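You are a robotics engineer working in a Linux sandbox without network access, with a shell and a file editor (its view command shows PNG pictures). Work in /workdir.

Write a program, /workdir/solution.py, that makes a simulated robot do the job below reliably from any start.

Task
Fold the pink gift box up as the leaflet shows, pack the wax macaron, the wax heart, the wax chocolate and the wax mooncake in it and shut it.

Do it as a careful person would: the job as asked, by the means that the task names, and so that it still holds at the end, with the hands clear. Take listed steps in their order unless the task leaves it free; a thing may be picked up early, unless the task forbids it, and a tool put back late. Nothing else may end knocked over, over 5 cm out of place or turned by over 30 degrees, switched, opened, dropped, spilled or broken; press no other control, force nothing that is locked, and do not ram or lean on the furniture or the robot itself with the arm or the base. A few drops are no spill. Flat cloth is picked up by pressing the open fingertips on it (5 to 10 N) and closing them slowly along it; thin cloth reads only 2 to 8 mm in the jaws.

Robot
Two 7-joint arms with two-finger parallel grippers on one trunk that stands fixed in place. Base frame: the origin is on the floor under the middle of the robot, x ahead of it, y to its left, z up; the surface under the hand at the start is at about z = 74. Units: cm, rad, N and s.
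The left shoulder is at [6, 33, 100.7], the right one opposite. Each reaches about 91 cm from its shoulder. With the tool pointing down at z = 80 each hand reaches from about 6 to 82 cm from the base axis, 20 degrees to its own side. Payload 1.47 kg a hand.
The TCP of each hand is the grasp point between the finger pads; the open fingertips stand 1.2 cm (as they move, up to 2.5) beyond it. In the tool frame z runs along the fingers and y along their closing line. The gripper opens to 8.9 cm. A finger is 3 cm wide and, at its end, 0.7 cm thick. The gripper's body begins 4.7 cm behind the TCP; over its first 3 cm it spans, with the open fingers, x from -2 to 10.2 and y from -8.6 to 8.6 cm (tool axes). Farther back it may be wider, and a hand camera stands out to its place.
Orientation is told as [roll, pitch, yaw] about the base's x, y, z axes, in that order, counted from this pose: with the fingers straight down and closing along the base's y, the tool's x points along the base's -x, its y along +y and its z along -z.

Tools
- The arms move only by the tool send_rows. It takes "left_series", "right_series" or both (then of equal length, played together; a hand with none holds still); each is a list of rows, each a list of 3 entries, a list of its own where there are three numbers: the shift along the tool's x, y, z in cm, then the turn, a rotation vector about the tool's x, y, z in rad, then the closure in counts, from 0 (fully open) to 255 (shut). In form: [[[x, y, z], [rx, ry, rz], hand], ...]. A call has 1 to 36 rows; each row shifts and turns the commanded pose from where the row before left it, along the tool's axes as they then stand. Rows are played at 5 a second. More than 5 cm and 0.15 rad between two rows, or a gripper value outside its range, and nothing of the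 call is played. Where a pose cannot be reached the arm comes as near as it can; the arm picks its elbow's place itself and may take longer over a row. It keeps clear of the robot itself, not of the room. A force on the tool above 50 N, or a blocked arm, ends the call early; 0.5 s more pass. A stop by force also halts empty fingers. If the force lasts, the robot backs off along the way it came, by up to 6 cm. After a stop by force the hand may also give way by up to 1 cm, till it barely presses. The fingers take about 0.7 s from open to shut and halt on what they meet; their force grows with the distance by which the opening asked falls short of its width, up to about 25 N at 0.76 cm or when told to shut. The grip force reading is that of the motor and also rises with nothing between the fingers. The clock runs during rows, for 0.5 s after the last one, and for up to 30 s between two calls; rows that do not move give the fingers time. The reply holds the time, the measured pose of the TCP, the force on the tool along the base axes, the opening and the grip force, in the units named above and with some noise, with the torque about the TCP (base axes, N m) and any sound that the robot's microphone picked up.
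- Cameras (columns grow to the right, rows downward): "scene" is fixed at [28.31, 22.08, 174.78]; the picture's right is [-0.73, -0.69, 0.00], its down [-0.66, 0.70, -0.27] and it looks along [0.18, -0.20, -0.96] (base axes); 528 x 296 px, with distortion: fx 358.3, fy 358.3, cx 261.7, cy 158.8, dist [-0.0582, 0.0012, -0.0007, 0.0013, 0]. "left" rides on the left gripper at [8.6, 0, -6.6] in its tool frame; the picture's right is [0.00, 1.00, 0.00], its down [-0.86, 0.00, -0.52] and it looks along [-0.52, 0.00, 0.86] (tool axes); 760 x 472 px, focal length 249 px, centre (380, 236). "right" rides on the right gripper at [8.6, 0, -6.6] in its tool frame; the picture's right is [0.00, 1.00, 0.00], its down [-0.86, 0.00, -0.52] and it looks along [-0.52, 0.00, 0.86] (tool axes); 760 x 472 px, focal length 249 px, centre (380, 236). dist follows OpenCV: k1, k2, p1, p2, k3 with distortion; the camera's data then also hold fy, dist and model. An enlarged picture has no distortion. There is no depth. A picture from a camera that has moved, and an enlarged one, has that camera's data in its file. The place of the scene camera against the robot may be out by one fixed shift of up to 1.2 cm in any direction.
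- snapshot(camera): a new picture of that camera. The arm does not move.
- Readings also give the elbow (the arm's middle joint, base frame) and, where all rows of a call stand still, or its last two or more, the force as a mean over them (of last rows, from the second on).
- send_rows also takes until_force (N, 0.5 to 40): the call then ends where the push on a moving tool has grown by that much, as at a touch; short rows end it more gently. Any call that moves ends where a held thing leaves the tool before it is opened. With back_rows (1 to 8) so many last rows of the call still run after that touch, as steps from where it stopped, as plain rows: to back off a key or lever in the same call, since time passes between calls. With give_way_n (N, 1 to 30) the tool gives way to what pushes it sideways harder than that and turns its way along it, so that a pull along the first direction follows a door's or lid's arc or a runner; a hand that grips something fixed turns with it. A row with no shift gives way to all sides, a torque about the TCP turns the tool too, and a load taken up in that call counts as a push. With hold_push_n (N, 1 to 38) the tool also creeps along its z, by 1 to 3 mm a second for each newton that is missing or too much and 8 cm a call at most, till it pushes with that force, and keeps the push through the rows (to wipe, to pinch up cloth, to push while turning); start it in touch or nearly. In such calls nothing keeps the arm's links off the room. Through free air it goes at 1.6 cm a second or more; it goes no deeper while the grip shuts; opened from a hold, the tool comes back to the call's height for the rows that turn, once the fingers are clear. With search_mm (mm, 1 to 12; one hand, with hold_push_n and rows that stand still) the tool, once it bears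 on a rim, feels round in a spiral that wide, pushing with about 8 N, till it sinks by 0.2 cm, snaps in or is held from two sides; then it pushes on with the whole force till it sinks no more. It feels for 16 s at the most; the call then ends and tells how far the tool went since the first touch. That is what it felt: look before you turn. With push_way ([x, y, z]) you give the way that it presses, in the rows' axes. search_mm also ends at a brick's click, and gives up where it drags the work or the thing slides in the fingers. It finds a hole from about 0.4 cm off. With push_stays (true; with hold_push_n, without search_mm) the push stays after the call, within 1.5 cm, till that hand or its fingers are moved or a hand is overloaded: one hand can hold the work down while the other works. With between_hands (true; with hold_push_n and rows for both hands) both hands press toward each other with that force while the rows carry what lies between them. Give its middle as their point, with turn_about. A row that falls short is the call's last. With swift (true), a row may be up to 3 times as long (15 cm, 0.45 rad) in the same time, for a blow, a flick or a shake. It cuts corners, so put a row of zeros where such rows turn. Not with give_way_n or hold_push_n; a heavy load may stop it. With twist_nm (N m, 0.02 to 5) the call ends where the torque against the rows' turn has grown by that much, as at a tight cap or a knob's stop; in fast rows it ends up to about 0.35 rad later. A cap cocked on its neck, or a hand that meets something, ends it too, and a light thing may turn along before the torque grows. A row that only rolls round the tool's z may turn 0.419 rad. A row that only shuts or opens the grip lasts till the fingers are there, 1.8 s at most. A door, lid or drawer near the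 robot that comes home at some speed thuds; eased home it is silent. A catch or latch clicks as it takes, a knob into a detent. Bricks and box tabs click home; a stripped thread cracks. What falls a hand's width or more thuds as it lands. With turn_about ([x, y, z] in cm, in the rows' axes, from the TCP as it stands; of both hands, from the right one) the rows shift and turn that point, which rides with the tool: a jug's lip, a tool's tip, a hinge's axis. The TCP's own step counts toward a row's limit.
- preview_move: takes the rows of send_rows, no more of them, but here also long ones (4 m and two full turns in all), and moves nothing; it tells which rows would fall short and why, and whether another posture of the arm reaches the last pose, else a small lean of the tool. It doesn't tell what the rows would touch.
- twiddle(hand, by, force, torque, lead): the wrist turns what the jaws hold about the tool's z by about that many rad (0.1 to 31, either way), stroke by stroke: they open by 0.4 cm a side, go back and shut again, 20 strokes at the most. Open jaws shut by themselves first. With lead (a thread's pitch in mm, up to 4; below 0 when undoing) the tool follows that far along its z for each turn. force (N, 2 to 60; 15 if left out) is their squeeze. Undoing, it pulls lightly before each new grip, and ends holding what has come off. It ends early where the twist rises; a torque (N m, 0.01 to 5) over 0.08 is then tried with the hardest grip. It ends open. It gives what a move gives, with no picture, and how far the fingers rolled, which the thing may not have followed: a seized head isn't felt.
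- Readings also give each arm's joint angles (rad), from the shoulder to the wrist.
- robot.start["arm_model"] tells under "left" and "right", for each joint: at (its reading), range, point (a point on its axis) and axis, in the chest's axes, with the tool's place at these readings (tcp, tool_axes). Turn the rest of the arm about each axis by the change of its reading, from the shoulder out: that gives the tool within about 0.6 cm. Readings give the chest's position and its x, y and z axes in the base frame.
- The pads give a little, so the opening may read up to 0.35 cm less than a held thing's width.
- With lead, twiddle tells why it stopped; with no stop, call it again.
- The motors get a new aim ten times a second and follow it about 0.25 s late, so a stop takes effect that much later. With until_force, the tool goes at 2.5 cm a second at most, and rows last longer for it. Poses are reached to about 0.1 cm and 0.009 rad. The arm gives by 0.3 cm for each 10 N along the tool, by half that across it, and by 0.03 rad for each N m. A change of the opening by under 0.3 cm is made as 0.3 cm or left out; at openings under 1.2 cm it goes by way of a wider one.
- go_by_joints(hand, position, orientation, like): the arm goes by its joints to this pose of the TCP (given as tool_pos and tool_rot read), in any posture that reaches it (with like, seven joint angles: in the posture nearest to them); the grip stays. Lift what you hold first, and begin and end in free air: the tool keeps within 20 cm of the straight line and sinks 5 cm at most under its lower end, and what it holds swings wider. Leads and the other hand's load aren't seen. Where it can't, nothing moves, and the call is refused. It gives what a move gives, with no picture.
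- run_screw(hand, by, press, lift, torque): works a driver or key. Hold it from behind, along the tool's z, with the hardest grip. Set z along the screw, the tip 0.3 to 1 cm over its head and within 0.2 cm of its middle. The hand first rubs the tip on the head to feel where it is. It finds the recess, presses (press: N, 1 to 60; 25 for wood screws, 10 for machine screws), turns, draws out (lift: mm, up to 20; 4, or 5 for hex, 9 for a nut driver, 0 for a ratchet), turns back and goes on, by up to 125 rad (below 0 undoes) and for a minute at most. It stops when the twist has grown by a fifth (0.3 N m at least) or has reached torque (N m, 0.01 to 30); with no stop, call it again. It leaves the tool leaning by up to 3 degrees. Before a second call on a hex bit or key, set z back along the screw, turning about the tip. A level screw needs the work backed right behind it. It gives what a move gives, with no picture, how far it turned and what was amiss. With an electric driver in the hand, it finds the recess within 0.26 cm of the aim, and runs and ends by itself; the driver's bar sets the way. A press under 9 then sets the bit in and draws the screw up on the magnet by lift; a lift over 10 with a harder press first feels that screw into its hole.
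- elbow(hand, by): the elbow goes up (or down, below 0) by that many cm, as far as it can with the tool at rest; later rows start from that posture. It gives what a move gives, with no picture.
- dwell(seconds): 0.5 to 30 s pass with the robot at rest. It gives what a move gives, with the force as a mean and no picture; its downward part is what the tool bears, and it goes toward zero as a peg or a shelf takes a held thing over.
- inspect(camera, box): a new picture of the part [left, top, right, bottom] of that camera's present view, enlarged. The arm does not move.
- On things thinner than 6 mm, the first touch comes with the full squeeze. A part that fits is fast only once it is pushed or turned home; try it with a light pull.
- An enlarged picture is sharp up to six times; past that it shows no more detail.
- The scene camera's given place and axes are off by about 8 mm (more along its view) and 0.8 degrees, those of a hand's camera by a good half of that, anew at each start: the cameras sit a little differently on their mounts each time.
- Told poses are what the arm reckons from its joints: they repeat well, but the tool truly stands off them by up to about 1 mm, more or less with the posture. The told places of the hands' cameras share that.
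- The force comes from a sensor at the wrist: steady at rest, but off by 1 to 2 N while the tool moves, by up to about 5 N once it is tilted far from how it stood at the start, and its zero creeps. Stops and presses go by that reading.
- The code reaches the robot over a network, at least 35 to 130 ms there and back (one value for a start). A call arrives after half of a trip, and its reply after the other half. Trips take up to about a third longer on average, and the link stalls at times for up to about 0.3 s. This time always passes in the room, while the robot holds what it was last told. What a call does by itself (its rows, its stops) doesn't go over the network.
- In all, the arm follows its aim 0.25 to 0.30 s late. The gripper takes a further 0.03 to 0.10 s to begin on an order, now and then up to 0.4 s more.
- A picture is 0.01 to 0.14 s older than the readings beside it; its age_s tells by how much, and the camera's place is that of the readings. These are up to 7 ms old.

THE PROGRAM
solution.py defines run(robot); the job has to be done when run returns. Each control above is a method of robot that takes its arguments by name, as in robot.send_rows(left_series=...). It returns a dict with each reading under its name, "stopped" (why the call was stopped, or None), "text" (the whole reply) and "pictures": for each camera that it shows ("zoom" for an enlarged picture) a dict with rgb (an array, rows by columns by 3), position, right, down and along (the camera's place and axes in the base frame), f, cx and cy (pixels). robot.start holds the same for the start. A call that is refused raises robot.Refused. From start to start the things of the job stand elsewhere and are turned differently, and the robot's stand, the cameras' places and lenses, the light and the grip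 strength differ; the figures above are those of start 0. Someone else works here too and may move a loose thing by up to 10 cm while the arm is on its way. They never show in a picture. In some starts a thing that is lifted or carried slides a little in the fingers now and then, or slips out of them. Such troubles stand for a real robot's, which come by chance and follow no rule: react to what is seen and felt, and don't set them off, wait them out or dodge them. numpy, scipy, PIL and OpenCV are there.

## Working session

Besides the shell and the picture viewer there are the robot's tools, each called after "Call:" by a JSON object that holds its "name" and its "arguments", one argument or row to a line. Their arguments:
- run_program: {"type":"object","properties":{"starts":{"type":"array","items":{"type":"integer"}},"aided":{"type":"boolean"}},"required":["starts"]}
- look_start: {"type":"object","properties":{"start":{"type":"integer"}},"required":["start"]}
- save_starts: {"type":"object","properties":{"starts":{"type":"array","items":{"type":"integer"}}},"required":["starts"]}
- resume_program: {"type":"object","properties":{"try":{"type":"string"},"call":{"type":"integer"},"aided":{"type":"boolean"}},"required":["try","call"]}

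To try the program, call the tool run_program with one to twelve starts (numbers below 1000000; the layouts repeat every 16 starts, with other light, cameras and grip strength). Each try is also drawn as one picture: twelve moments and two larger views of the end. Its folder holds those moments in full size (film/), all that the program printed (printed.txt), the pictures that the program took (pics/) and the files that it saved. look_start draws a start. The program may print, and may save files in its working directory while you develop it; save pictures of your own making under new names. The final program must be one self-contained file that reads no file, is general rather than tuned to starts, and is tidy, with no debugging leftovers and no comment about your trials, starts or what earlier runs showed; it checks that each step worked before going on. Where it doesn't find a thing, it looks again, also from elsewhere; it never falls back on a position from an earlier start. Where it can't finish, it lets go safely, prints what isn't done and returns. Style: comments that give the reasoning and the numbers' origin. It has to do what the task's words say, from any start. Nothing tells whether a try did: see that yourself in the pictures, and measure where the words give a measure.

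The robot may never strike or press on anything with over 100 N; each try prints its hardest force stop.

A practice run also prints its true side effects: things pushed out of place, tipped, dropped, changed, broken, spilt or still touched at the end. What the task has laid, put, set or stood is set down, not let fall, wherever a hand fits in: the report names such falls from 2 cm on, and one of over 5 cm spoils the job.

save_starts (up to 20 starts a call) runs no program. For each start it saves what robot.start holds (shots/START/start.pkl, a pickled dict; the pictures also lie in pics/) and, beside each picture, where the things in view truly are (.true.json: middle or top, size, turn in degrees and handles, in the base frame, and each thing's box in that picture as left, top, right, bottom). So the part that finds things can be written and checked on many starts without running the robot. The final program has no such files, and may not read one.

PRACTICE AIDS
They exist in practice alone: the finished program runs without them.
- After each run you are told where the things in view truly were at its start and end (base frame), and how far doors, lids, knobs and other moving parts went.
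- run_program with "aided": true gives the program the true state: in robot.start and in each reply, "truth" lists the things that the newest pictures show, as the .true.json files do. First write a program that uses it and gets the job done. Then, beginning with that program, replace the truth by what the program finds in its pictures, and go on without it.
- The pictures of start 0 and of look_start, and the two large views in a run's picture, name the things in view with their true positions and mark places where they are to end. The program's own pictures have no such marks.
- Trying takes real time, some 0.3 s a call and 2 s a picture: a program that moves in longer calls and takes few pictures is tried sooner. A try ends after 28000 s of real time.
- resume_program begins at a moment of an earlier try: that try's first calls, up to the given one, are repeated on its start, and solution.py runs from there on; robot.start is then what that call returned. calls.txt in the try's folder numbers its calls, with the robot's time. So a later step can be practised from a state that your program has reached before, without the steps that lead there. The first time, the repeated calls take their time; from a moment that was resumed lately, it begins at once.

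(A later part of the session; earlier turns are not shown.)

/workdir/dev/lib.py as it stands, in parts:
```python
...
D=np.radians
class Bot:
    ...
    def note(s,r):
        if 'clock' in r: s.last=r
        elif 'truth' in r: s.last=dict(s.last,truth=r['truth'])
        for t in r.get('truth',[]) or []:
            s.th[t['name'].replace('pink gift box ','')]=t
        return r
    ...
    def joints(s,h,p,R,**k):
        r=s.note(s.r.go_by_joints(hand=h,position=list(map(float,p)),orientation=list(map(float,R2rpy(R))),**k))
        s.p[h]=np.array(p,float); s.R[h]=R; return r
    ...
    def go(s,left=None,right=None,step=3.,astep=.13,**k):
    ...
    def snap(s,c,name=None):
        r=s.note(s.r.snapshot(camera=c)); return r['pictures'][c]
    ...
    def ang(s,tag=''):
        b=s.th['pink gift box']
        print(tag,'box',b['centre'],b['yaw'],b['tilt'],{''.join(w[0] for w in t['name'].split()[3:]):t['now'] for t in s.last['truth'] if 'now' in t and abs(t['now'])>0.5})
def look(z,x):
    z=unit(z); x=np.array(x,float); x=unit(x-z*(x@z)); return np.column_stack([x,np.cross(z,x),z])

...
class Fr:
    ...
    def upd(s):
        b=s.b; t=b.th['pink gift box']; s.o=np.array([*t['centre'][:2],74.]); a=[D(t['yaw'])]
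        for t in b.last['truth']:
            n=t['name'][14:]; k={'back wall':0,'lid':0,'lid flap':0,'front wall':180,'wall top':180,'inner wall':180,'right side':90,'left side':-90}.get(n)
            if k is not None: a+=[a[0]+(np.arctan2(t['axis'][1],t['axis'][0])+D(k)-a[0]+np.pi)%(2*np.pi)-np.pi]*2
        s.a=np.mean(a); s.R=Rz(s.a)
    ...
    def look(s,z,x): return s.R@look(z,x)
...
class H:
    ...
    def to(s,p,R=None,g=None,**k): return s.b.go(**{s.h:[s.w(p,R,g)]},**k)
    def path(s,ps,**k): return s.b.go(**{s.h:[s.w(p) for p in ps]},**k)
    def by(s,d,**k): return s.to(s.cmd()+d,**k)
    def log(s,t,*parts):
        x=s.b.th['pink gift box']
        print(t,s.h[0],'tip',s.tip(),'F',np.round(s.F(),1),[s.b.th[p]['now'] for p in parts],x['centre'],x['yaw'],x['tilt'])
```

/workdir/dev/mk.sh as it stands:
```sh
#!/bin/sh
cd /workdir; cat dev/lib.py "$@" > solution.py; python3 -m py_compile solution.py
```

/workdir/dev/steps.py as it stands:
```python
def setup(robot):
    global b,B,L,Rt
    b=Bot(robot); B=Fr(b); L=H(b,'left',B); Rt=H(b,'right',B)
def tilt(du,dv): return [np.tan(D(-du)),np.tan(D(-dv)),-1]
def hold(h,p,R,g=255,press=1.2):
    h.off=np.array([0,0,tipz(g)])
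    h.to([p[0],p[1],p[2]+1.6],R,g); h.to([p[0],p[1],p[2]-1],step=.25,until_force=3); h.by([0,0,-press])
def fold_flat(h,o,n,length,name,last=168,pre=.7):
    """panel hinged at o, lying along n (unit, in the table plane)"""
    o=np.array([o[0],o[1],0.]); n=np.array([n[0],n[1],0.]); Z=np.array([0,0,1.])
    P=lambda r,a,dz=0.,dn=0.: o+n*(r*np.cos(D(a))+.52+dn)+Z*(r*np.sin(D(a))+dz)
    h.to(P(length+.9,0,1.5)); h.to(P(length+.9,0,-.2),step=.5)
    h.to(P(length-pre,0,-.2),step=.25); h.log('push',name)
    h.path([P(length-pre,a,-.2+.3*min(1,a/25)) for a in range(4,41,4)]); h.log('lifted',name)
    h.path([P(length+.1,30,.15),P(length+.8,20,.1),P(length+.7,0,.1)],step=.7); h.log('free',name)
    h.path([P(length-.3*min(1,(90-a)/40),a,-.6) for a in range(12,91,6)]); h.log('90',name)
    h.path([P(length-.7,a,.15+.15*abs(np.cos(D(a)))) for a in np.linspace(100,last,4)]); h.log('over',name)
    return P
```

```bash
cd /workdir
cat >> dev/steps.py <<'E'
def side(s,wait=15):
    nm='left side' if s<0 else 'right side'
    Rt.to([s*13,1,7]); b.snap('right'); B.upd()
    P=fold_flat(Rt,[s*7.65,1],[s,0],3.95,nm,last=128)
    b.note(b.r.dwell(seconds=wait))
    Rt.path([P(3.2,a,.2) for a in (115,100,88)]+[P(3.6,75,-.3),P(4.6,60,-.3),P(4.6,60,3)]); Rt.log('rest',nm)
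def ear(h,s,e,last=145,wait=0,z=.65):
    nm=('left' if s<0 else 'right')+(' back' if e>0 else ' front')+' ear'; sd=nm.split()[0]+' side'
    def P(a,r=3.6,z=z,gap=0):
        a=D(a); d=np.array([-s*np.sin(a),e*np.cos(a)]); m=np.array([s*np.cos(a),e*np.sin(a)])
        k=max(.55*abs(m[0])+1.55*abs(m[1]),1.25*abs(m[0])+.75*abs(m[1]))
        return np.r_[np.array([s*7.65,e*5.6])+r*d+(k+.15+gap)*m,z]
    h.to(P(0,z=7,gap=1.8)); b.snap(h.h); h.to(P(0,gap=1.8))
    h.path([P(a) for a in range(0,41,10)]); h.log(40,nm,sd)
    h.path([P(a) for a in range(50,91,10)]); h.log(90,nm,sd)
    h.path([P(a) for a in np.linspace(100,last,5)]); h.log('over',nm,sd)
    if wait: b.note(b.r.dwell(seconds=wait))
    h.path([P(a) for a in np.linspace(last,55,8)]+[P(55,gap=.5),P(55,gap=.5,z=7)]); h.log('rest',nm,sd)
def sides():
    Rh=B.look(tilt(0,-33),[0,-1,0]); Rr=B.look(tilt(0,0),[0,1,0])
    b.joints('right',B(-8,9,20),Rr); b.joints('left',B(2,-5,14),Rh)
    b.go(left=[(None,None,255)],right=[(None,None,255)])
    for s in(-1,1):
        hold(L,[-s*2.5,-1,1.1],Rh); L.log('hold')
        side(s)
        ear(Rt,s,1)
        Rt.to([0,12,12]); L.by([0,0,3])
    L.to([0,-14,12],B.look(tilt(0,0),[0,-1,0]))
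    for s in(-1,1):
        hold(Rt,[-s*2.5,1.5,1.1],B.look(tilt(0,33),[0,1,0]),press=.6)
        ear(L,s,-1)
        L.to([0,-14,12]); Rt.by([0,0,3])
    b.snap('left'); b.ang(); b.snap('right'); b.ang()
E
cat > dev/e05.py <<'E'
def run(robot):
    setup(robot); sides()
E
dev/mk.sh dev/steps.py dev/e05.py
```

```text
(no output)
```

Call:
{"name": "run_program", "arguments": {
  "starts": [2],
  "aided": true
}}

```text
start 2: the program ran to its end; ended at 147 s after 76 calls; force stops 0; side effects: none; picture: runs/016_start2/film.png
truly, at the start (base frame, cm): pink gift box middle [48.9, -6.1, 74.1], turned 177.0 degrees; wax macaron middle [53.3, 21.7, 75.0], turned -23.0 degrees; pink gift box inside top [48.9, -6.3, 74.3], turned 177.0 degrees; wax heart middle [69.8, 13.6, 74.9], turned -86.0 degrees; wax chocolate middle [51.3, -37.0, 74.8], turned 177.0 degrees; wax mooncake middle [69.6, -29.9, 74.9], turned -21.0 degrees; core pin middle [47.0, 30.5, 77.3], turned -90.0 degrees; pink gift box inner wall middle [49.5, 6.3, 74.1], turned to 0.0 degrees (shut 90.0, open 0.0); pink gift box right lid wing middle [39.5, -21.1, 74.1], turned to 0.0 degrees (shut 90.0, open 0.0); pink gift box wall top middle [49.4, 4.1, 74.1], turned to -0.0 degrees (shut 90.0, open 0.0); pink gift box right front ear middle [39.7, 2.4, 74.1], turned to -0.0 degrees (shut 90.0, open 0.0); pink gift box lid middle [48.1, -21.3, 74.1], turned to -0.0 degrees (shut 90.0, open 0.0); pink gift box front wall middle [49.3, 1.8, 74.1], turned to -0.0 degrees (shut 90.0, open 0.0); core pin middle [47.0, 34.5, 77.3], turned -90.0 degrees; pink gift box lid flap middle [47.7, -28.2, 74.1], turned to 0.0 degrees (shut 90.0, open 0.0); pink gift box right back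 ear middle [38.9, -13.4, 74.1], turned to 0.0 degrees (shut 90.0, open 0.0)
truly, at the end (base frame, cm): pink gift box middle [49.6, -6.4, 74.1], turned 177.0 degrees; wax macaron middle [53.3, 21.7, 75.0], turned -23.0 degrees; pink gift box inside top [49.6, -6.5, 74.3], turned 177.0 degrees; wax heart middle [69.8, 13.6, 74.9], turned -86.0 degrees; wax chocolate middle [51.3, -37.0, 74.8], turned 177.0 degrees; wax mooncake middle [69.6, -29.9, 74.9], turned -21.0 degrees; pink gift box left back ear middle [55.5, -12.9, 76.7], turned to 73.4 degrees (shut 90.0, open 0.0); pink gift box back wall middle [49.2, -14.2, 74.2], turned to 0.0 degrees (shut 90.0, open 0.0); pink gift box left side middle [57.9, -6.8, 76.0], turned to 71.0 degrees (shut 90.0, open 0.0); pink gift box left front ear middle [56.1, -0.3, 76.7], turned to 69.6 degrees (shut 90.0, open 0.0); pink gift box front wall middle [50.0, 1.5, 74.2], turned to 0.0 degrees (shut 90.0, open 0.0); pink gift box right side middle [40.0, -5.8, 74.2], turned to 0.1 degrees (shut 90.0, open 0.0); pink gift box lid middle [48.8, -21.6, 74.2], turned to -0.0 degrees (shut 90.0, open 0.0); pink gift box right back ear middle [39.6, -13.6, 74.2], turned to 0.2 degrees (shut 90.0, open 0.0); pink gift box wall top middle [50.2, 3.8, 74.2], turned to -0.0 degrees (shut 90.0, open 0.0); pink gift box inner wall middle [50.3, 6.0, 74.2], turned to -0.0 degrees (shut 90.0, open 0.0)
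truly, parts that move: pink gift box inner wall turns from 90 (shut) to 0 (open) degrees: 0 at the start, 0 to 0 on the way, -0 at the end; pink gift box right lid wing turns from 90 (shut) to 0 (open) degrees: 0 at the start, 0 to 0 on the way, -0 at the end; pink gift box wall top turns from 90 (shut) to 0 (open) degrees: -0 at the start, -0 to -0 on the way, -0 at the end; pink gift box right front ear turns from 90 (shut) to 0 (open) degrees: -0 at the start, -0 to -0 on the way, 0 at the end; pink gift box lid turns from 90 (shut) to 0 (open) degrees: -0 at the start, -0.1 to -0 on the way, -0 at the end; pink gift box front wall turns from 90 (shut) to 0 (open) degrees: -0 at the start, -0 to -0 on the way, 0 at the end; pink gift box lid flap turns from 90 (shut) to 0 (open) degrees: 0 at the start, 0 to 0 on the way, 0 at the end; pink gift box right back ear turns from 90 (shut) to 0 (open) degrees: 0 at the start, 0 to 0.2 on the way, 0.2 at the end
  2.46] F [-7.4  0.6  1.2] [37.9] [48.9, -6.3, 74.1] 176.0 0
free r tip [-12.84   1.01   0.14] F [0.1 0.2 0.2] [13.7] [48.9, -6.3, 74.1] 176.0 0
90 r tip [-8.38  1.04  3.45] F [-3.1  0.2  0.3] [89.5] [48.9, -6.4, 74.1] 176.0 0
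over r tip [-6.43  1.    2.96] F [-3.2 -0.2  0.4] [123.0] [48.9, -6.4, 74.1] 176.0 0
rest r tip [-10.49   1.05   7.03] F [-0.1  0.2  0. ] [74.8] [48.9, -6.4, 74.1] 176.0 0
40 r tip [-6.62  9.47  0.72] F [-0.9  0.7 -0.3] [39.1, 90.4] [48.9, -6.4, 74.1] 176.0 0
90 r tip [-4.1   7.33  0.67] F [0.1 1.3 0.2] [93.5, 83.3] [48.9, -6.4, 74.1] 176.0 0
over r tip [-4.3   3.57  0.7 ] F [0.2 0.6 0.2] [144.2, 71.3] [48.9, -6.4, 74.1] 176.0 0
rest r tip [-6.03  9.54  7.1 ] F [-0.3  0.1 -0.1] [73.5, 70.8] [49.0, -6.4, 74.1] 176.0 0
hold l tip [-2.68 -0.83  1.13] F [ 4.5 -2.8 17.9] [] [49.1, -6.4, 74.1] 176.0 0
push r tip [11.74  1.09 -0.27] F [8.3 1.9 1.6] [-0.0] [49.5, -6.5, 74.1] 176.0 0
lifted r tip [10.52  1.01  2.22] F [ 0.1  0.1 -0.1] [0.0] [49.5, -6.5, 74.1] 177.0 0
free r tip [12.73  1.01  0.13] F [-0.2  0.1  0. ] [0.0] [49.5, -6.5, 74.1] 177.0 0
90 r tip [8.08 1.04 3.38] F [-0.1 -0.   0. ] [0.0] [49.5, -6.5, 74.1] 177.0 0
over r tip [6.05 1.03 2.81] F [0.2 0.3 0. ] [0.0] [49.5, -6.5, 74.1] 177.0 0
rest r tip [10.4   1.05  7.05] F [-0.   0.3  0.1] [0.0] [49.5, -6.5, 74.1] 177.0 0
40 r tip [6.51 9.39 0.65] F [-0.1  0.4 -0.2] [0.2, 0.0] [49.5, -6.5, 74.1] 177.0 0
90 r tip [3.97 7.31 0.67] F [-0.   0.3  0. ] [0.2, 0.0] [49.5, -6.5, 74.1] 177.0 0
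over r tip [4.21 3.61 0.65] F [ 0.1  0.2 -0.2] [0.2, 0.0] [49.5, -6.5, 74.1] 177.0 0
rest r tip [5.93 9.6  7.02] F [-0.   0.4 -0.3] [0.2, 0.0] [49.5, -6.5, 74.1] 177.0 0
40 l tip [-6.49 -9.44  0.69] F [-0.9 -0.8 -0.5] [44.7, 89.0] [49.5, -6.4, 74.1] 177.0 0
90 l tip [-3.94 -7.27  0.74] F [-0.4 -0.6  0.1] [90.0, 85.2] [49.5, -6.4, 74.1] 177.0 0
over l tip [-4.18 -3.61  0.72] F [ 0.3 -0.7  0.2] [136.9, 71.1] [49.5, -6.4, 74.1] 177.0 0
rest l tip [-5.9  -9.54  7.08] F [-0.3 -0.4 -0.1] [69.7, 71.0] [49.5, -6.4, 74.1] 177.0 0
40 l tip [ 6.68 -9.48  0.64] F [-0.2 -0.2  0.1] [0.0, 0.1] [49.6, -6.3, 74.1] 177.0 0
90 l tip [ 4.15 -7.35  0.62] F [-0.2 -0.3  0.1] [0.0, 0.1] [49.6, -6.3, 74.1] 177.0 0
over l tip [ 4.4  -3.68  0.55] F [-0.4 -0.2  0. ] [0.0, 0.1] [49.6, -6.3, 74.1] 177.0 0
rest l tip [ 6.04 -9.62  7.05] F [-0.1 -0.1 -0.2] [0.0, 0.1] [49.6, -6.3, 74.1] 177.0 0
 box [49.6, -6.4, 74.1] 177.0 0 {'lbe': 73.4, 'ls': 71.0, 'lfe': 69.6}
 box [49.6, -6.4, 74.1] 177.0 0 {'lbe': 73.4, 'ls': 71.0, 'lfe': 69.6}
```

```bash
cd /workdir; ls; ls dev runs; cat dev/lib.py
```

```text
__pycache__
dev
pics
runs
shots
solution.py
start0
view
dev:
e01.py
e02.py
e03.py
e04.py
e05.py
kin.py
lib.py
mk.sh
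steps.py
vis.py

runs:
002_start2
003_start2
004_start2
005_start2
006_start2
007_start2
008_start2
009_start2
010_start2
011_start2
012_start2
013_start2
014_start2
015_start2
016_start2
import numpy as np, cv2
from scipy.spatial.transform import Rotation as Rot, Slerp
np.set_printoptions(precision=2,suppress=True,linewidth=200)
R0=np.diag([-1.,1,-1])
def rpy2R(a): return Rot.from_euler('xyz',a).as_matrix()@R0
def R2rpy(R): return Rot.from_matrix(R@R0).as_euler('xyz')
def Rz(a): return Rot.from_rotvec([0,0,a]).as_matrix()
def Ry(a): return Rot.from_rotvec([0,a,0]).as_matrix()
def Rx(a): return Rot.from_rotvec([a,0,0]).as_matrix()
def unit(v): v=np.asarray(v,float); return v/np.linalg.norm(v)
D=np.radians
class Bot:
    def __init__(s,robot):
        s.r=robot; s.last=robot.start; s.p={}; s.R={}; s.g={}; s.th={}; s.n=0
        for h in('left','right'):
            s.sync(h); s.g[h]=int(np.clip(round(255*(1-s.last[h+'_width']/8.9)),0,255))
        s.note(robot.start)
    def note(s,r):
        if 'clock' in r: s.last=r
        elif 'truth' in r: s.last=dict(s.last,truth=r['truth'])
        for t in r.get('truth',[]) or []:
            s.th[t['name'].replace('pink gift box ','')]=t
        return r
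    def pos(s,h): return np.array(s.last[h+'_tool_pos'])
    def rot(s,h): return rpy2R(s.last[h+'_tool_rot'])
    def F(s,h): return np.array(s.last.get(h+'_mean force',s.last[h+'_contact_force']))
    def sync(s,h): s.p[h]=s.pos(h); s.R[h]=s.rot(h)
    def joints(s,h,p,R,**k):
        r=s.note(s.r.go_by_joints(hand=h,position=list(map(float,p)),orientation=list(map(float,R2rpy(R))),**k))
        s.p[h]=np.array(p,float); s.R[h]=R; return r
    def expand(s,h,wps,step,astep):
        p,R,g=s.p[h],s.R[h],s.g[h]; out=[]
        for w in wps:
            q=p if w[0] is None else np.array(w[0],float); Q=R if len(w)<2 or w[1] is None else w[1]; k=g if len(w)<3 or w[2] is None else w[2]
            rv=Rot.from_matrix(R.T@Q).as_rotvec()
            n=max(1,int(np.ceil(max(np.linalg.norm(q-p)/step,np.linalg.norm(rv)/astep)-1e-6)))
            for i in range(1,n+1): out.append((p+(q-p)*i/n,R@Rot.from_rotvec(rv*i/n).as_matrix(),k))
            p,R,g=q,Q,k
        return out
    def go(s,left=None,right=None,step=3.,astep=.13,**k):
        P={h:s.expand(h,w,step,astep) for h,w in(('left',left),('right',right)) if w}
        n=max(map(len,P.values()))
        for h in P: P[h]+=[P[h][-1]]*(n-len(P[h]))
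        for a in range(0,n,36):
            A={}
            for h in P:
                rows=[]
                for q,Q,g in P[h][a:a+36]:
                    rows.append([(s.R[h].T@(q-s.p[h])).tolist(),Rot.from_matrix(s.R[h].T@Q).as_rotvec().tolist(),float(g)])
                    s.p[h],s.R[h],s.g[h]=q,Q,g
                A[h+'_series']=rows
            r=s.note(s.r.send_rows(**A,**k))
            if r['stopped'] or 'out of reach' in r['text']:
                for h in P: s.sync(h)
                break
        for l in r['text'].split('\n'):
            if not l.startswith(('left_','right_','clock','chest','left joints','right joints','stops so','hardest')) and 'as much as was asked' not in l: print('   >>',l[:150])
        return r
    def mv(s,h,p=None,R=None,g=None,**k): return s.go(**{h:[(p,R,g)]},**k)
    def snap(s,c,name=None):
        r=s.note(s.r.snapshot(camera=c)); return r['pictures'][c]
    def zoom(s,c,box):
        r=s.note(s.r.inspect(camera=c,box=[int(x) for x in box])); return r['pictures']['zoom']
    def st(s,h,tag=''):
        print(tag,h,'t=%.1f'%s.last['clock'],'p',s.pos(h),'err',s.pos(h)-s.p[h],'F',s.F(h),'w',s.last[h+'_width'],s.last[h+'_finger_force'])
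    def ang(s,tag=''):
        b=s.th['pink gift box']
        print(tag,'box',b['centre'],b['yaw'],b['tilt'],{''.join(w[0] for w in t['name'].split()[3:]):t['now'] for t in s.last['truth'] if 'now' in t and abs(t['now'])>0.5})
def look(z,x):
    z=unit(z); x=np.array(x,float); x=unit(x-z*(x@z)); return np.column_stack([x,np.cross(z,x),z])

def proj(c,P):
    d=np.asarray(P,float)-c['position']; z=d@c['along']
    return np.stack([c['cx']+c['f']*(d@c['right'])/z,c['cy']+c['f']*(d@c['down'])/z],-1)
class Fr:
    def __init__(s,b):
        s.b=b; s.upd()
    def upd(s):
        b=s.b; t=b.th['pink gift box']; s.o=np.array([*t['centre'][:2],74.]); a=[D(t['yaw'])]
        for t in b.last['truth']:
            n=t['name'][14:]; k={'back wall':0,'lid':0,'lid flap':0,'front wall':180,'wall top':180,'inner wall':180,'right side':90,'left side':-90}.get(n)
            if k is not None: a+=[a[0]+(np.arctan2(t['axis'][1],t['axis'][0])+D(k)-a[0]+np.pi)%(2*np.pi)-np.pi]*2
        s.a=np.mean(a); s.R=Rz(s.a)
    def __call__(s,u,v,z): return s.o+s.R@[u,v,z]
    def d(s,u,v,z): return s.R@np.array([u,v,z],float)
    def inv(s,p): return s.R.T@(np.array(p)-s.o)
    def look(s,z,x): return s.R@look(z,x)
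def tipz(g): return np.interp(g,[0,64,128,200,255],[1.24,1.94,2.38,2.51,2.43])
class H:
    """one hand, driven by a point on its fingers, in the box frame"""
    def __init__(s,b,h,B): s.b=b; s.h=h; s.B=B; s.off=np.array([0,0,2.43])
    def tip(s): return s.B.inv(s.b.pos(s.h)+s.b.rot(s.h)@s.off)
    def cmd(s): return s.B.inv(s.b.p[s.h]+s.b.R[s.h]@s.off)
    def F(s): return s.B.R.T@s.b.F(s.h)
    def w(s,p,R=None,g=None):
        R=s.b.R[s.h] if R is None else R
        return (s.B(*p)-R@s.off,R,g)
    def to(s,p,R=None,g=None,**k): return s.b.go(**{s.h:[s.w(p,R,g)]},**k)
    def path(s,ps,**k): return s.b.go(**{s.h:[s.w(p) for p in ps]},**k)
    def by(s,d,**k): return s.to(s.cmd()+d,**k)
    def log(s,t,*parts):
        x=s.b.th['pink gift box']
        print(t,s.h[0],'tip',s.tip(),'F',np.round(s.F(),1),[s.b.th[p]['now'] for p in parts],x['centre'],x['yaw'],x['tilt'])
```

```bash
cd /workdir; cat dev/steps.py; cat dev/e05.py; cat dev/vis.py; cat dev/kin.py; cat dev/mk.sh
```

```text
def setup(robot):
    global b,B,L,Rt
    b=Bot(robot); B=Fr(b); L=H(b,'left',B); Rt=H(b,'right',B)
def tilt(du,dv): return [np.tan(D(-du)),np.tan(D(-dv)),-1]
def hold(h,p,R,g=255,press=1.2):
    h.off=np.array([0,0,tipz(g)])
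    h.to([p[0],p[1],p[2]+1.6],R,g); h.to([p[0],p[1],p[2]-1],step=.25,until_force=3); h.by([0,0,-press])
def fold_flat(h,o,n,length,name,last=168,pre=.7):
    """panel hinged at o, lying along n (unit, in the table plane)"""
    o=np.array([o[0],o[1],0.]); n=np.array([n[0],n[1],0.]); Z=np.array([0,0,1.])
    P=lambda r,a,dz=0.,dn=0.: o+n*(r*np.cos(D(a))+.52+dn)+Z*(r*np.sin(D(a))+dz)
    h.to(P(length+.9,0,1.5)); h.to(P(length+.9,0,-.2),step=.5)
    h.to(P(length-pre,0,-.2),step=.25); h.log('push',name)
    h.path([P(length-pre,a,-.2+.3*min(1,a/25)) for a in range(4,41,4)]); h.log('lifted',name)
    h.path([P(length+.1,30,.15),P(length+.8,20,.1),P(length+.7,0,.1)],step=.7); h.log('free',name)
    h.path([P(length-.3*min(1,(90-a)/40),a,-.6) for a in range(12,91,6)]); h.log('90',name)
    h.path([P(length-.7,a,.15+.15*abs(np.cos(D(a)))) for a in np.linspace(100,last,4)]); h.log('over',name)
    return P
def side(s,wait=15):
    nm='left side' if s<0 else 'right side'
    Rt.to([s*13,1,7]); b.snap('right'); B.upd()
    P=fold_flat(Rt,[s*7.65,1],[s,0],3.95,nm,last=128)
    b.note(b.r.dwell(seconds=wait))
    Rt.path([P(3.2,a,.2) for a in (115,100,88)]+[P(3.6,75,-.3),P(4.6,60,-.3),P(4.6,60,3)]); Rt.log('rest',nm)
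def ear(h,s,e,last=145,wait=0,z=.65):
    nm=('left' if s<0 else 'right')+(' back' if e>0 else ' front')+' ear'; sd=nm.split()[0]+' side'
    def P(a,r=3.6,z=z,gap=0):
        a=D(a); d=np.array([-s*np.sin(a),e*np.cos(a)]); m=np.array([s*np.cos(a),e*np.sin(a)])
        k=max(.55*abs(m[0])+1.55*abs(m[1]),1.25*abs(m[0])+.75*abs(m[1]))
        return np.r_[np.array([s*7.65,e*5.6])+r*d+(k+.15+gap)*m,z]
    h.to(P(0,z=7,gap=1.8)); b.snap(h.h); h.to(P(0,gap=1.8))
    h.path([P(a) for a in range(0,41,10)]); h.log(40,nm,sd)
    h.path([P(a) for a in range(50,91,10)]); h.log(90,nm,sd)
    h.path([P(a) for a in np.linspace(100,last,5)]); h.log('over',nm,sd)
    if wait: b.note(b.r.dwell(seconds=wait))
    h.path([P(a) for a in np.linspace(last,55,8)]+[P(55,gap=.5),P(55,gap=.5,z=7)]); h.log('rest',nm,sd)
def sides():
    Rh=B.look(tilt(0,-33),[0,-1,0]); Rr=B.look(tilt(0,0),[0,1,0])
    b.joints('right',B(-8,9,20),Rr); b.joints('left',B(2,-5,14),Rh)
    b.go(left=[(None,None,255)],right=[(None,None,255)])
    for s in(-1,1):
        hold(L,[-s*2.5,-1,1.1],Rh); L.log('hold')
        side(s)
        ear(Rt,s,1)
        Rt.to([0,12,12]); L.by([0,0,3])
    L.to([0,-14,12],B.look(tilt(0,0),[0,-1,0]))
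    for s in(-1,1):
        hold(Rt,[-s*2.5,1.5,1.1],B.look(tilt(0,33),[0,1,0]),press=.6)
        ear(L,s,-1)
        L.to([0,-14,12]); Rt.by([0,0,3])
    b.snap('left'); b.ang(); b.snap('right'); b.ang()
def run(robot):
    setup(robot); sides()
import cv2, json, numpy as np, glob, sys
def load(f):
    c=json.load(open(f.replace('.png','.json'))); c={k:(np.array(v) if isinstance(v,list) else v) for k,v in c.items()}; c['rgb']=cv2.imread(f)[:,:,::-1]; return c
def proj(c,P):
    d=np.asarray(P,float)-c['position']; z=d@c['along']
    return np.stack([c['cx']+c['f']*(d@c['right'])/z,c['cy']+c['f']*(d@c['down'])/z],-1)
def ortho(c,o,eu,ev,ur,vr,s):
    U,V=np.meshgrid(np.arange(ur[0],ur[1],1/s),np.arange(vr[0],vr[1],1/s))
    q=proj(c,np.array(o)+U[...,None]*eu+V[...,None]*ev).astype(np.float32)
    return cv2.remap(np.ascontiguousarray(c['rgb']),q[...,0],q[...,1],cv2.INTER_CUBIC)
def sheet(fs,out,cols=3,sc=1.0,flip=False,gain=1.0):
    ims=[]
    for f in fs:
        im=cv2.imread(f)
        if flip and 'scene' not in f: im=im[::-1,::-1]
        im=cv2.resize(im,(int(760*sc),int(472*sc)),interpolation=cv2.INTER_AREA); im=np.clip(im*gain,0,255).astype(np.uint8)
        cv2.putText(im,f.split('/')[-1][:-4],(4,16),0,0.55,(0,0,255),2); ims.append(im)
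    while len(ims)%cols: ims.append(ims[0]*0)
    cv2.imwrite(out,np.vstack([np.hstack(ims[i:i+cols]) for i in range(0,len(ims),cols)]))
if __name__=='__main__':
    d=sorted(glob.glob('/workdir/runs/%03d_*'%int(sys.argv[1])))[0]
    pat=sys.argv[2] if len(sys.argv)>2 else '*'
    fs=[f for p in pat.split(',') for f in sorted(glob.glob(d+'/pics/'+p+'.png')) if '/000_' not in f]
    fs=sorted(set(fs))
    cols=int(sys.argv[3]) if len(sys.argv)>3 else 3
    sheet(fs,'/workdir/view/a.png',cols,float(sys.argv[4]) if len(sys.argv)>4 else 0.7,gain=1.25)
import numpy as np, pickle
from scipy.spatial.transform import Rotation as Rot
def rodr(a,t):
    K=np.array([[0,-a[2],a[1]],[a[2],0,-a[0]],[-a[1],a[0],0]]); return np.eye(3)+np.sin(t)*K+(1-np.cos(t))*K@K
class Kin:
    def __init__(s,start,h):
        m=start['arm_model'][h]; s.at=np.array(m['at']); s.rg=np.array(m['range']); s.o=np.array(start['chest position'])
        s.pt=np.array(m['point'])+s.o; s.ax=np.array(m['axis']); s.ax/=np.linalg.norm(s.ax,axis=1)[:,None]; s.tcp=np.array(m['tcp'])+s.o; s.T=np.array(m['tool_axes']).T
    def fk(s,q):
        R=np.eye(3); t=np.zeros(3); P=[];A=[]
        for i in range(7):
            P.append(R@s.pt[i]+t); A.append(R@s.ax[i])
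            Q=rodr(s.ax[i],q[i]-s.at[i]); t=t+R@(s.pt[i]-Q@s.pt[i]); R=R@Q
        return R@s.tcp+t,R@s.T,np.array(P),np.array(A)
    def ik(s,p,R,q,it=60):
        q=np.array(q,float)
        for _ in range(it):
            x,X,P,A=s.fk(q); e=np.r_[(p-x)/30,Rot.from_matrix(R@X.T).as_rotvec()]
            if np.linalg.norm(e)<1e-3: break
            J=np.vstack([np.cross(A,x-P).T/30,A.T])
            dq=J.T@np.linalg.solve(J@J.T+1e-3*np.eye(6),e); dq*=min(1,.3/np.abs(dq).max())
            q=np.clip(q+dq,s.rg[:,0],s.rg[:,1])
        return q,np.linalg.norm(e)
#!/bin/sh
cd /workdir; cat dev/lib.py "$@" > solution.py; python3 -m py_compile solution.py
```

View /workdir/start0/pics/000_scene.png

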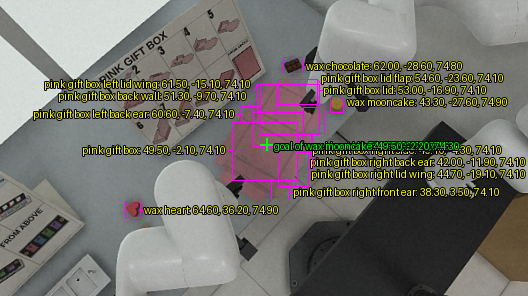

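```bash
cd /workdir; ls view runs/016_start2 runs/016_start2/* | head -100; cat runs/016_start2/printed.txt | head -80; cat shots/2/pics/*scene*.true.json | head -150
```

```text
runs/016_start2/calls.txt
runs/016_start2/film.png
runs/016_start2/printed.txt
runs/016_start2/solution.py

runs/016_start2:
calls.txt
film
film.png
pics
printed.txt
solution.py

runs/016_start2/film:
00_0s.png
01_11s.png
02_22s.png
03_30s.png
04_53s.png
05_65s.png
06_77s.png
07_103s.png
08_117s.png
09_124s.png
10_139s.png
11_147s.png

runs/016_start2/pics:
000_left.json
000_left.png
000_right.json
000_right.png
000_scene.json
000_scene.png
011_right.json
011_right.png
025_right.json
025_right.png
040_right.json
040_right.png
054_right.json
054_right.png
070_left.json
070_left.png
084_left.json
084_left.png
094_left.json
094_left.png
095_right.json
095_right.png

view:
a.png
all_left.png
all_right.png
all_scene.png
b.png
hold l tip [ 2.31 -0.89  1.17] F [ 4.7 -3.  20.1] [] [49.0, -6.2, 74.1] 177.0 0
push r tip [-12.03   1.2    0.08] F [-10.6   0.5   0. ] [1.0] [49.0, -6.3, 74.1] 176.0 0
lifted r tip [-11.15   1.22   2.46] F [-7.4  0.6  1.2] [37.9] [48.9, -6.3, 74.1] 176.0 0
free r tip [-12.84   1.01   0.14] F [0.1 0.2 0.2] [13.7] [48.9, -6.3, 74.1] 176.0 0
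90 r tip [-8.38  1.04  3.45] F [-3.1  0.2  0.3] [89.5] [48.9, -6.4, 74.1] 176.0 0
over r tip [-6.43  1.    2.96] F [-3.2 -0.2  0.4] [123.0] [48.9, -6.4, 74.1] 176.0 0
rest r tip [-10.49   1.05   7.03] F [-0.1  0.2  0. ] [74.8] [48.9, -6.4, 74.1] 176.0 0
40 r tip [-6.62  9.47  0.72] F [-0.9  0.7 -0.3] [39.1, 90.4] [48.9, -6.4, 74.1] 176.0 0
90 r tip [-4.1   7.33  0.67] F [0.1 1.3 0.2] [93.5, 83.3] [48.9, -6.4, 74.1] 176.0 0
over r tip [-4.3   3.57  0.7 ] F [0.2 0.6 0.2] [144.2, 71.3] [48.9, -6.4, 74.1] 176.0 0
rest r tip [-6.03  9.54  7.1 ] F [-0.3  0.1 -0.1] [73.5, 70.8] [49.0, -6.4, 74.1] 176.0 0
hold l tip [-2.68 -0.83  1.13] F [ 4.5 -2.8 17.9] [] [49.1, -6.4, 74.1] 176.0 0
push r tip [11.74  1.09 -0.27] F [8.3 1.9 1.6] [-0.0] [49.5, -6.5, 74.1] 176.0 0
lifted r tip [10.52  1.01  2.22] F [ 0.1  0.1 -0.1] [0.0] [49.5, -6.5, 74.1] 177.0 0
free r tip [12.73  1.01  0.13] F [-0.2  0.1  0. ] [0.0] [49.5, -6.5, 74.1] 177.0 0
90 r tip [8.08 1.04 3.38] F [-0.1 -0.   0. ] [0.0] [49.5, -6.5, 74.1] 177.0 0
over r tip [6.05 1.03 2.81] F [0.2 0.3 0. ] [0.0] [49.5, -6.5, 74.1] 177.0 0
rest r tip [10.4   1.05  7.05] F [-0.   0.3  0.1] [0.0] [49.5, -6.5, 74.1] 177.0 0
40 r tip [6.51 9.39 0.65] F [-0.1  0.4 -0.2] [0.2, 0.0] [49.5, -6.5, 74.1] 177.0 0
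90 r tip [3.97 7.31 0.67] F [-0.   0.3  0. ] [0.2, 0.0] [49.5, -6.5, 74.1] 177.0 0
over r tip [4.21 3.61 0.65] F [ 0.1  0.2 -0.2] [0.2, 0.0] [49.5, -6.5, 74.1] 177.0 0
rest r tip [5.93 9.6  7.02] F [-0.   0.4 -0.3] [0.2, 0.0] [49.5, -6.5, 74.1] 177.0 0
40 l tip [-6.49 -9.44  0.69] F [-0.9 -0.8 -0.5] [44.7, 89.0] [49.5, -6.4, 74.1] 177.0 0
90 l tip [-3.94 -7.27  0.74] F [-0.4 -0.6  0.1] [90.0, 85.2] [49.5, -6.4, 74.1] 177.0 0
over l tip [-4.18 -3.61  0.72] F [ 0.3 -0.7  0.2] [136.9, 71.1] [49.5, -6.4, 74.1] 177.0 0
rest l tip [-5.9  -9.54  7.08] F [-0.3 -0.4 -0.1] [69.7, 71.0] [49.5, -6.4, 74.1] 177.0 0
40 l tip [ 6.68 -9.48  0.64] F [-0.2 -0.2  0.1] [0.0, 0.1] [49.6, -6.3, 74.1] 177.0 0
90 l tip [ 4.15 -7.35  0.62] F [-0.2 -0.3  0.1] [0.0, 0.1] [49.6, -6.3, 74.1] 177.0 0
over l tip [ 4.4  -3.68  0.55] F [-0.4 -0.2  0. ] [0.0, 0.1] [49.6, -6.3, 74.1] 177.0 0
rest l tip [ 6.04 -9.62  7.05] F [-0.1 -0.1 -0.2] [0.0, 0.1] [49.6, -6.3, 74.1] 177.0 0
 box [49.6, -6.4, 74.1] 177.0 0 {'lbe': 73.4, 'ls': 71.0, 'lfe': 69.6}
 box [49.6, -6.4, 74.1] 177.0 0 {'lbe': 73.4, 'ls': 71.0, 'lfe': 69.6}
{"time_s": 0.0, "things": [{"name": "pink gift box", "centre": [48.9, -6.1, 74.1], "size": [15.3, 11.8, 0.3], "yaw": 177.0, "tilt": 0, "foot_top_z": [74.0, 74.3], "box": [223, 163, 268, 215]}, {"name": "wax macaron", "centre": [53.3, 21.7, 75.0], "size": [4.2, 4.1, 2.0], "yaw": -23.0, "tilt": 0, "foot_top_z": [74.0, 76.0], "box": [161, 157, 173, 169]}, {"name": "pink gift box inside", "top": [48.9, -6.3, 74.3], "size": [12.6, 8.1], "yaw": 177.0}, {"name": "wax heart", "centre": [69.8, 13.6, 74.9], "size": [4.3, 3.6, 1.8], "yaw": -86.0, "tilt": 0, "foot_top_z": [74.0, 75.8], "box": [194, 114, 207, 126]}, {"name": "wax chocolate", "centre": [51.3, -37.0, 74.8], "size": [4.8, 3.2, 1.7], "yaw": 177.0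, "tilt": 0, "foot_top_z": [74.0, 75.7], "box": [334, 186, 346, 198]}, {"name": "wax mooncake", "centre": [69.6, -29.9, 74.9], "size": [4.1, 4.0, 1.9], "yaw": -21.0, "tilt": 0, "foot_top_z": [74.0, 75.9], "box": [318, 132, 331, 145]}, {"name": "core pin", "centre": [47.0, 30.5, 77.3], "size": [1.5, 1.5, 5.2], "yaw": -90.0, "tilt": 0, "foot_top_z": [74.7, 79.9]}, {"name": "pink gift box inner wall", "centre": [49.5, 6.3, 74.1], "handles": [[49.6, 7.4, 74.1]], "moves": "turns", "axis": [1.0, -0.05, 0.0], "pivot": [49.4, 4.4, 74.1], "now": 0.0, "shut_open": [90.0, 0.0], "box": [200, 160, 221, 204]}, {"name": "pink gift box right lid wing", "centre": [39.5, -21.1, 74.1], "handles": [[38.5, -21.9, 74.1]], "moves": "turns", "axis": [0.05, 1.0, 0.0], "pivot": [40.9, -20.9, 74.1], "now": 0.0, "shut_open": [90.0, 0.0]}, {"name": "pink gift box wall top", "centre": [49.4, 4.1, 74.1], "moves": "turns", "axis": [1.0, -0.05, 0.0], "pivot": [49.4, 3.7, 74.1], "now": -0.0, "shut_open": [90.0, 0.0], "box": [210, 161, 223, 205]}, {"name": "pink gift box right front ear", "centre": [39.7, 2.4, 74.1], "handles": [[40.2, 4.2, 74.1]], "moves": "turns", "axis": [1.0, -0.05, 0.0], "pivot": [39.5, 0.0, 74.1], "now": -0.0, "shut_open": [90.0, 0.0], "box": [208, 205, 224, 219]}, {"name": "pink gift box lid", "centre": [48.1, -21.3, 74.1], "moves": "turns", "axis": [-1.0, 0.05, 0.0], "pivot": [48.4, -15.9, 74.1], "now": -0.0, "shut_open": [90.0, 0.0], "box": [272, 173, 311, 215]}, {"name": "pink gift box front wall", "centre": [49.3, 1.8, 74.1], "moves": "turns", "axis": [1.0, -0.05, 0.0], "pivot": [49.2, -0.2, 74.1], "now": -0.0, "shut_open": [90.0, 0.0], "box": [212, 160, 234, 207]}, {"name": "core pin", "centre": [47.0, 34.5, 77.3], "size": [1.5, 1.5, 5.2], "yaw": -90.0, "tilt": 0, "foot_top_z":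 [74.7, 79.9]}, {"name": "pink gift box lid flap", "centre": [47.7, -28.2, 74.1], "handles": [[47.7, -29.0, 74.1]], "moves": "turns", "axis": [-1.0, 0.05, 0.0], "pivot": [47.8, -26.7, 74.1], "now": 0.0, "shut_open": [90.0, 0.0], "box": [307, 180, 320, 203]}, {"name": "pink gift box right back ear", "centre": [38.9, -13.4, 74.1], "handles": [[39.2, -15.0, 74.1]], "moves": "turns", "axis": [-1.0, 0.05, 0.0], "pivot": [38.9, -11.2, 74.1], "now": 0.0, "shut_open": [90.0, 0.0], "box": [256, 216, 272, 228]}]}
```

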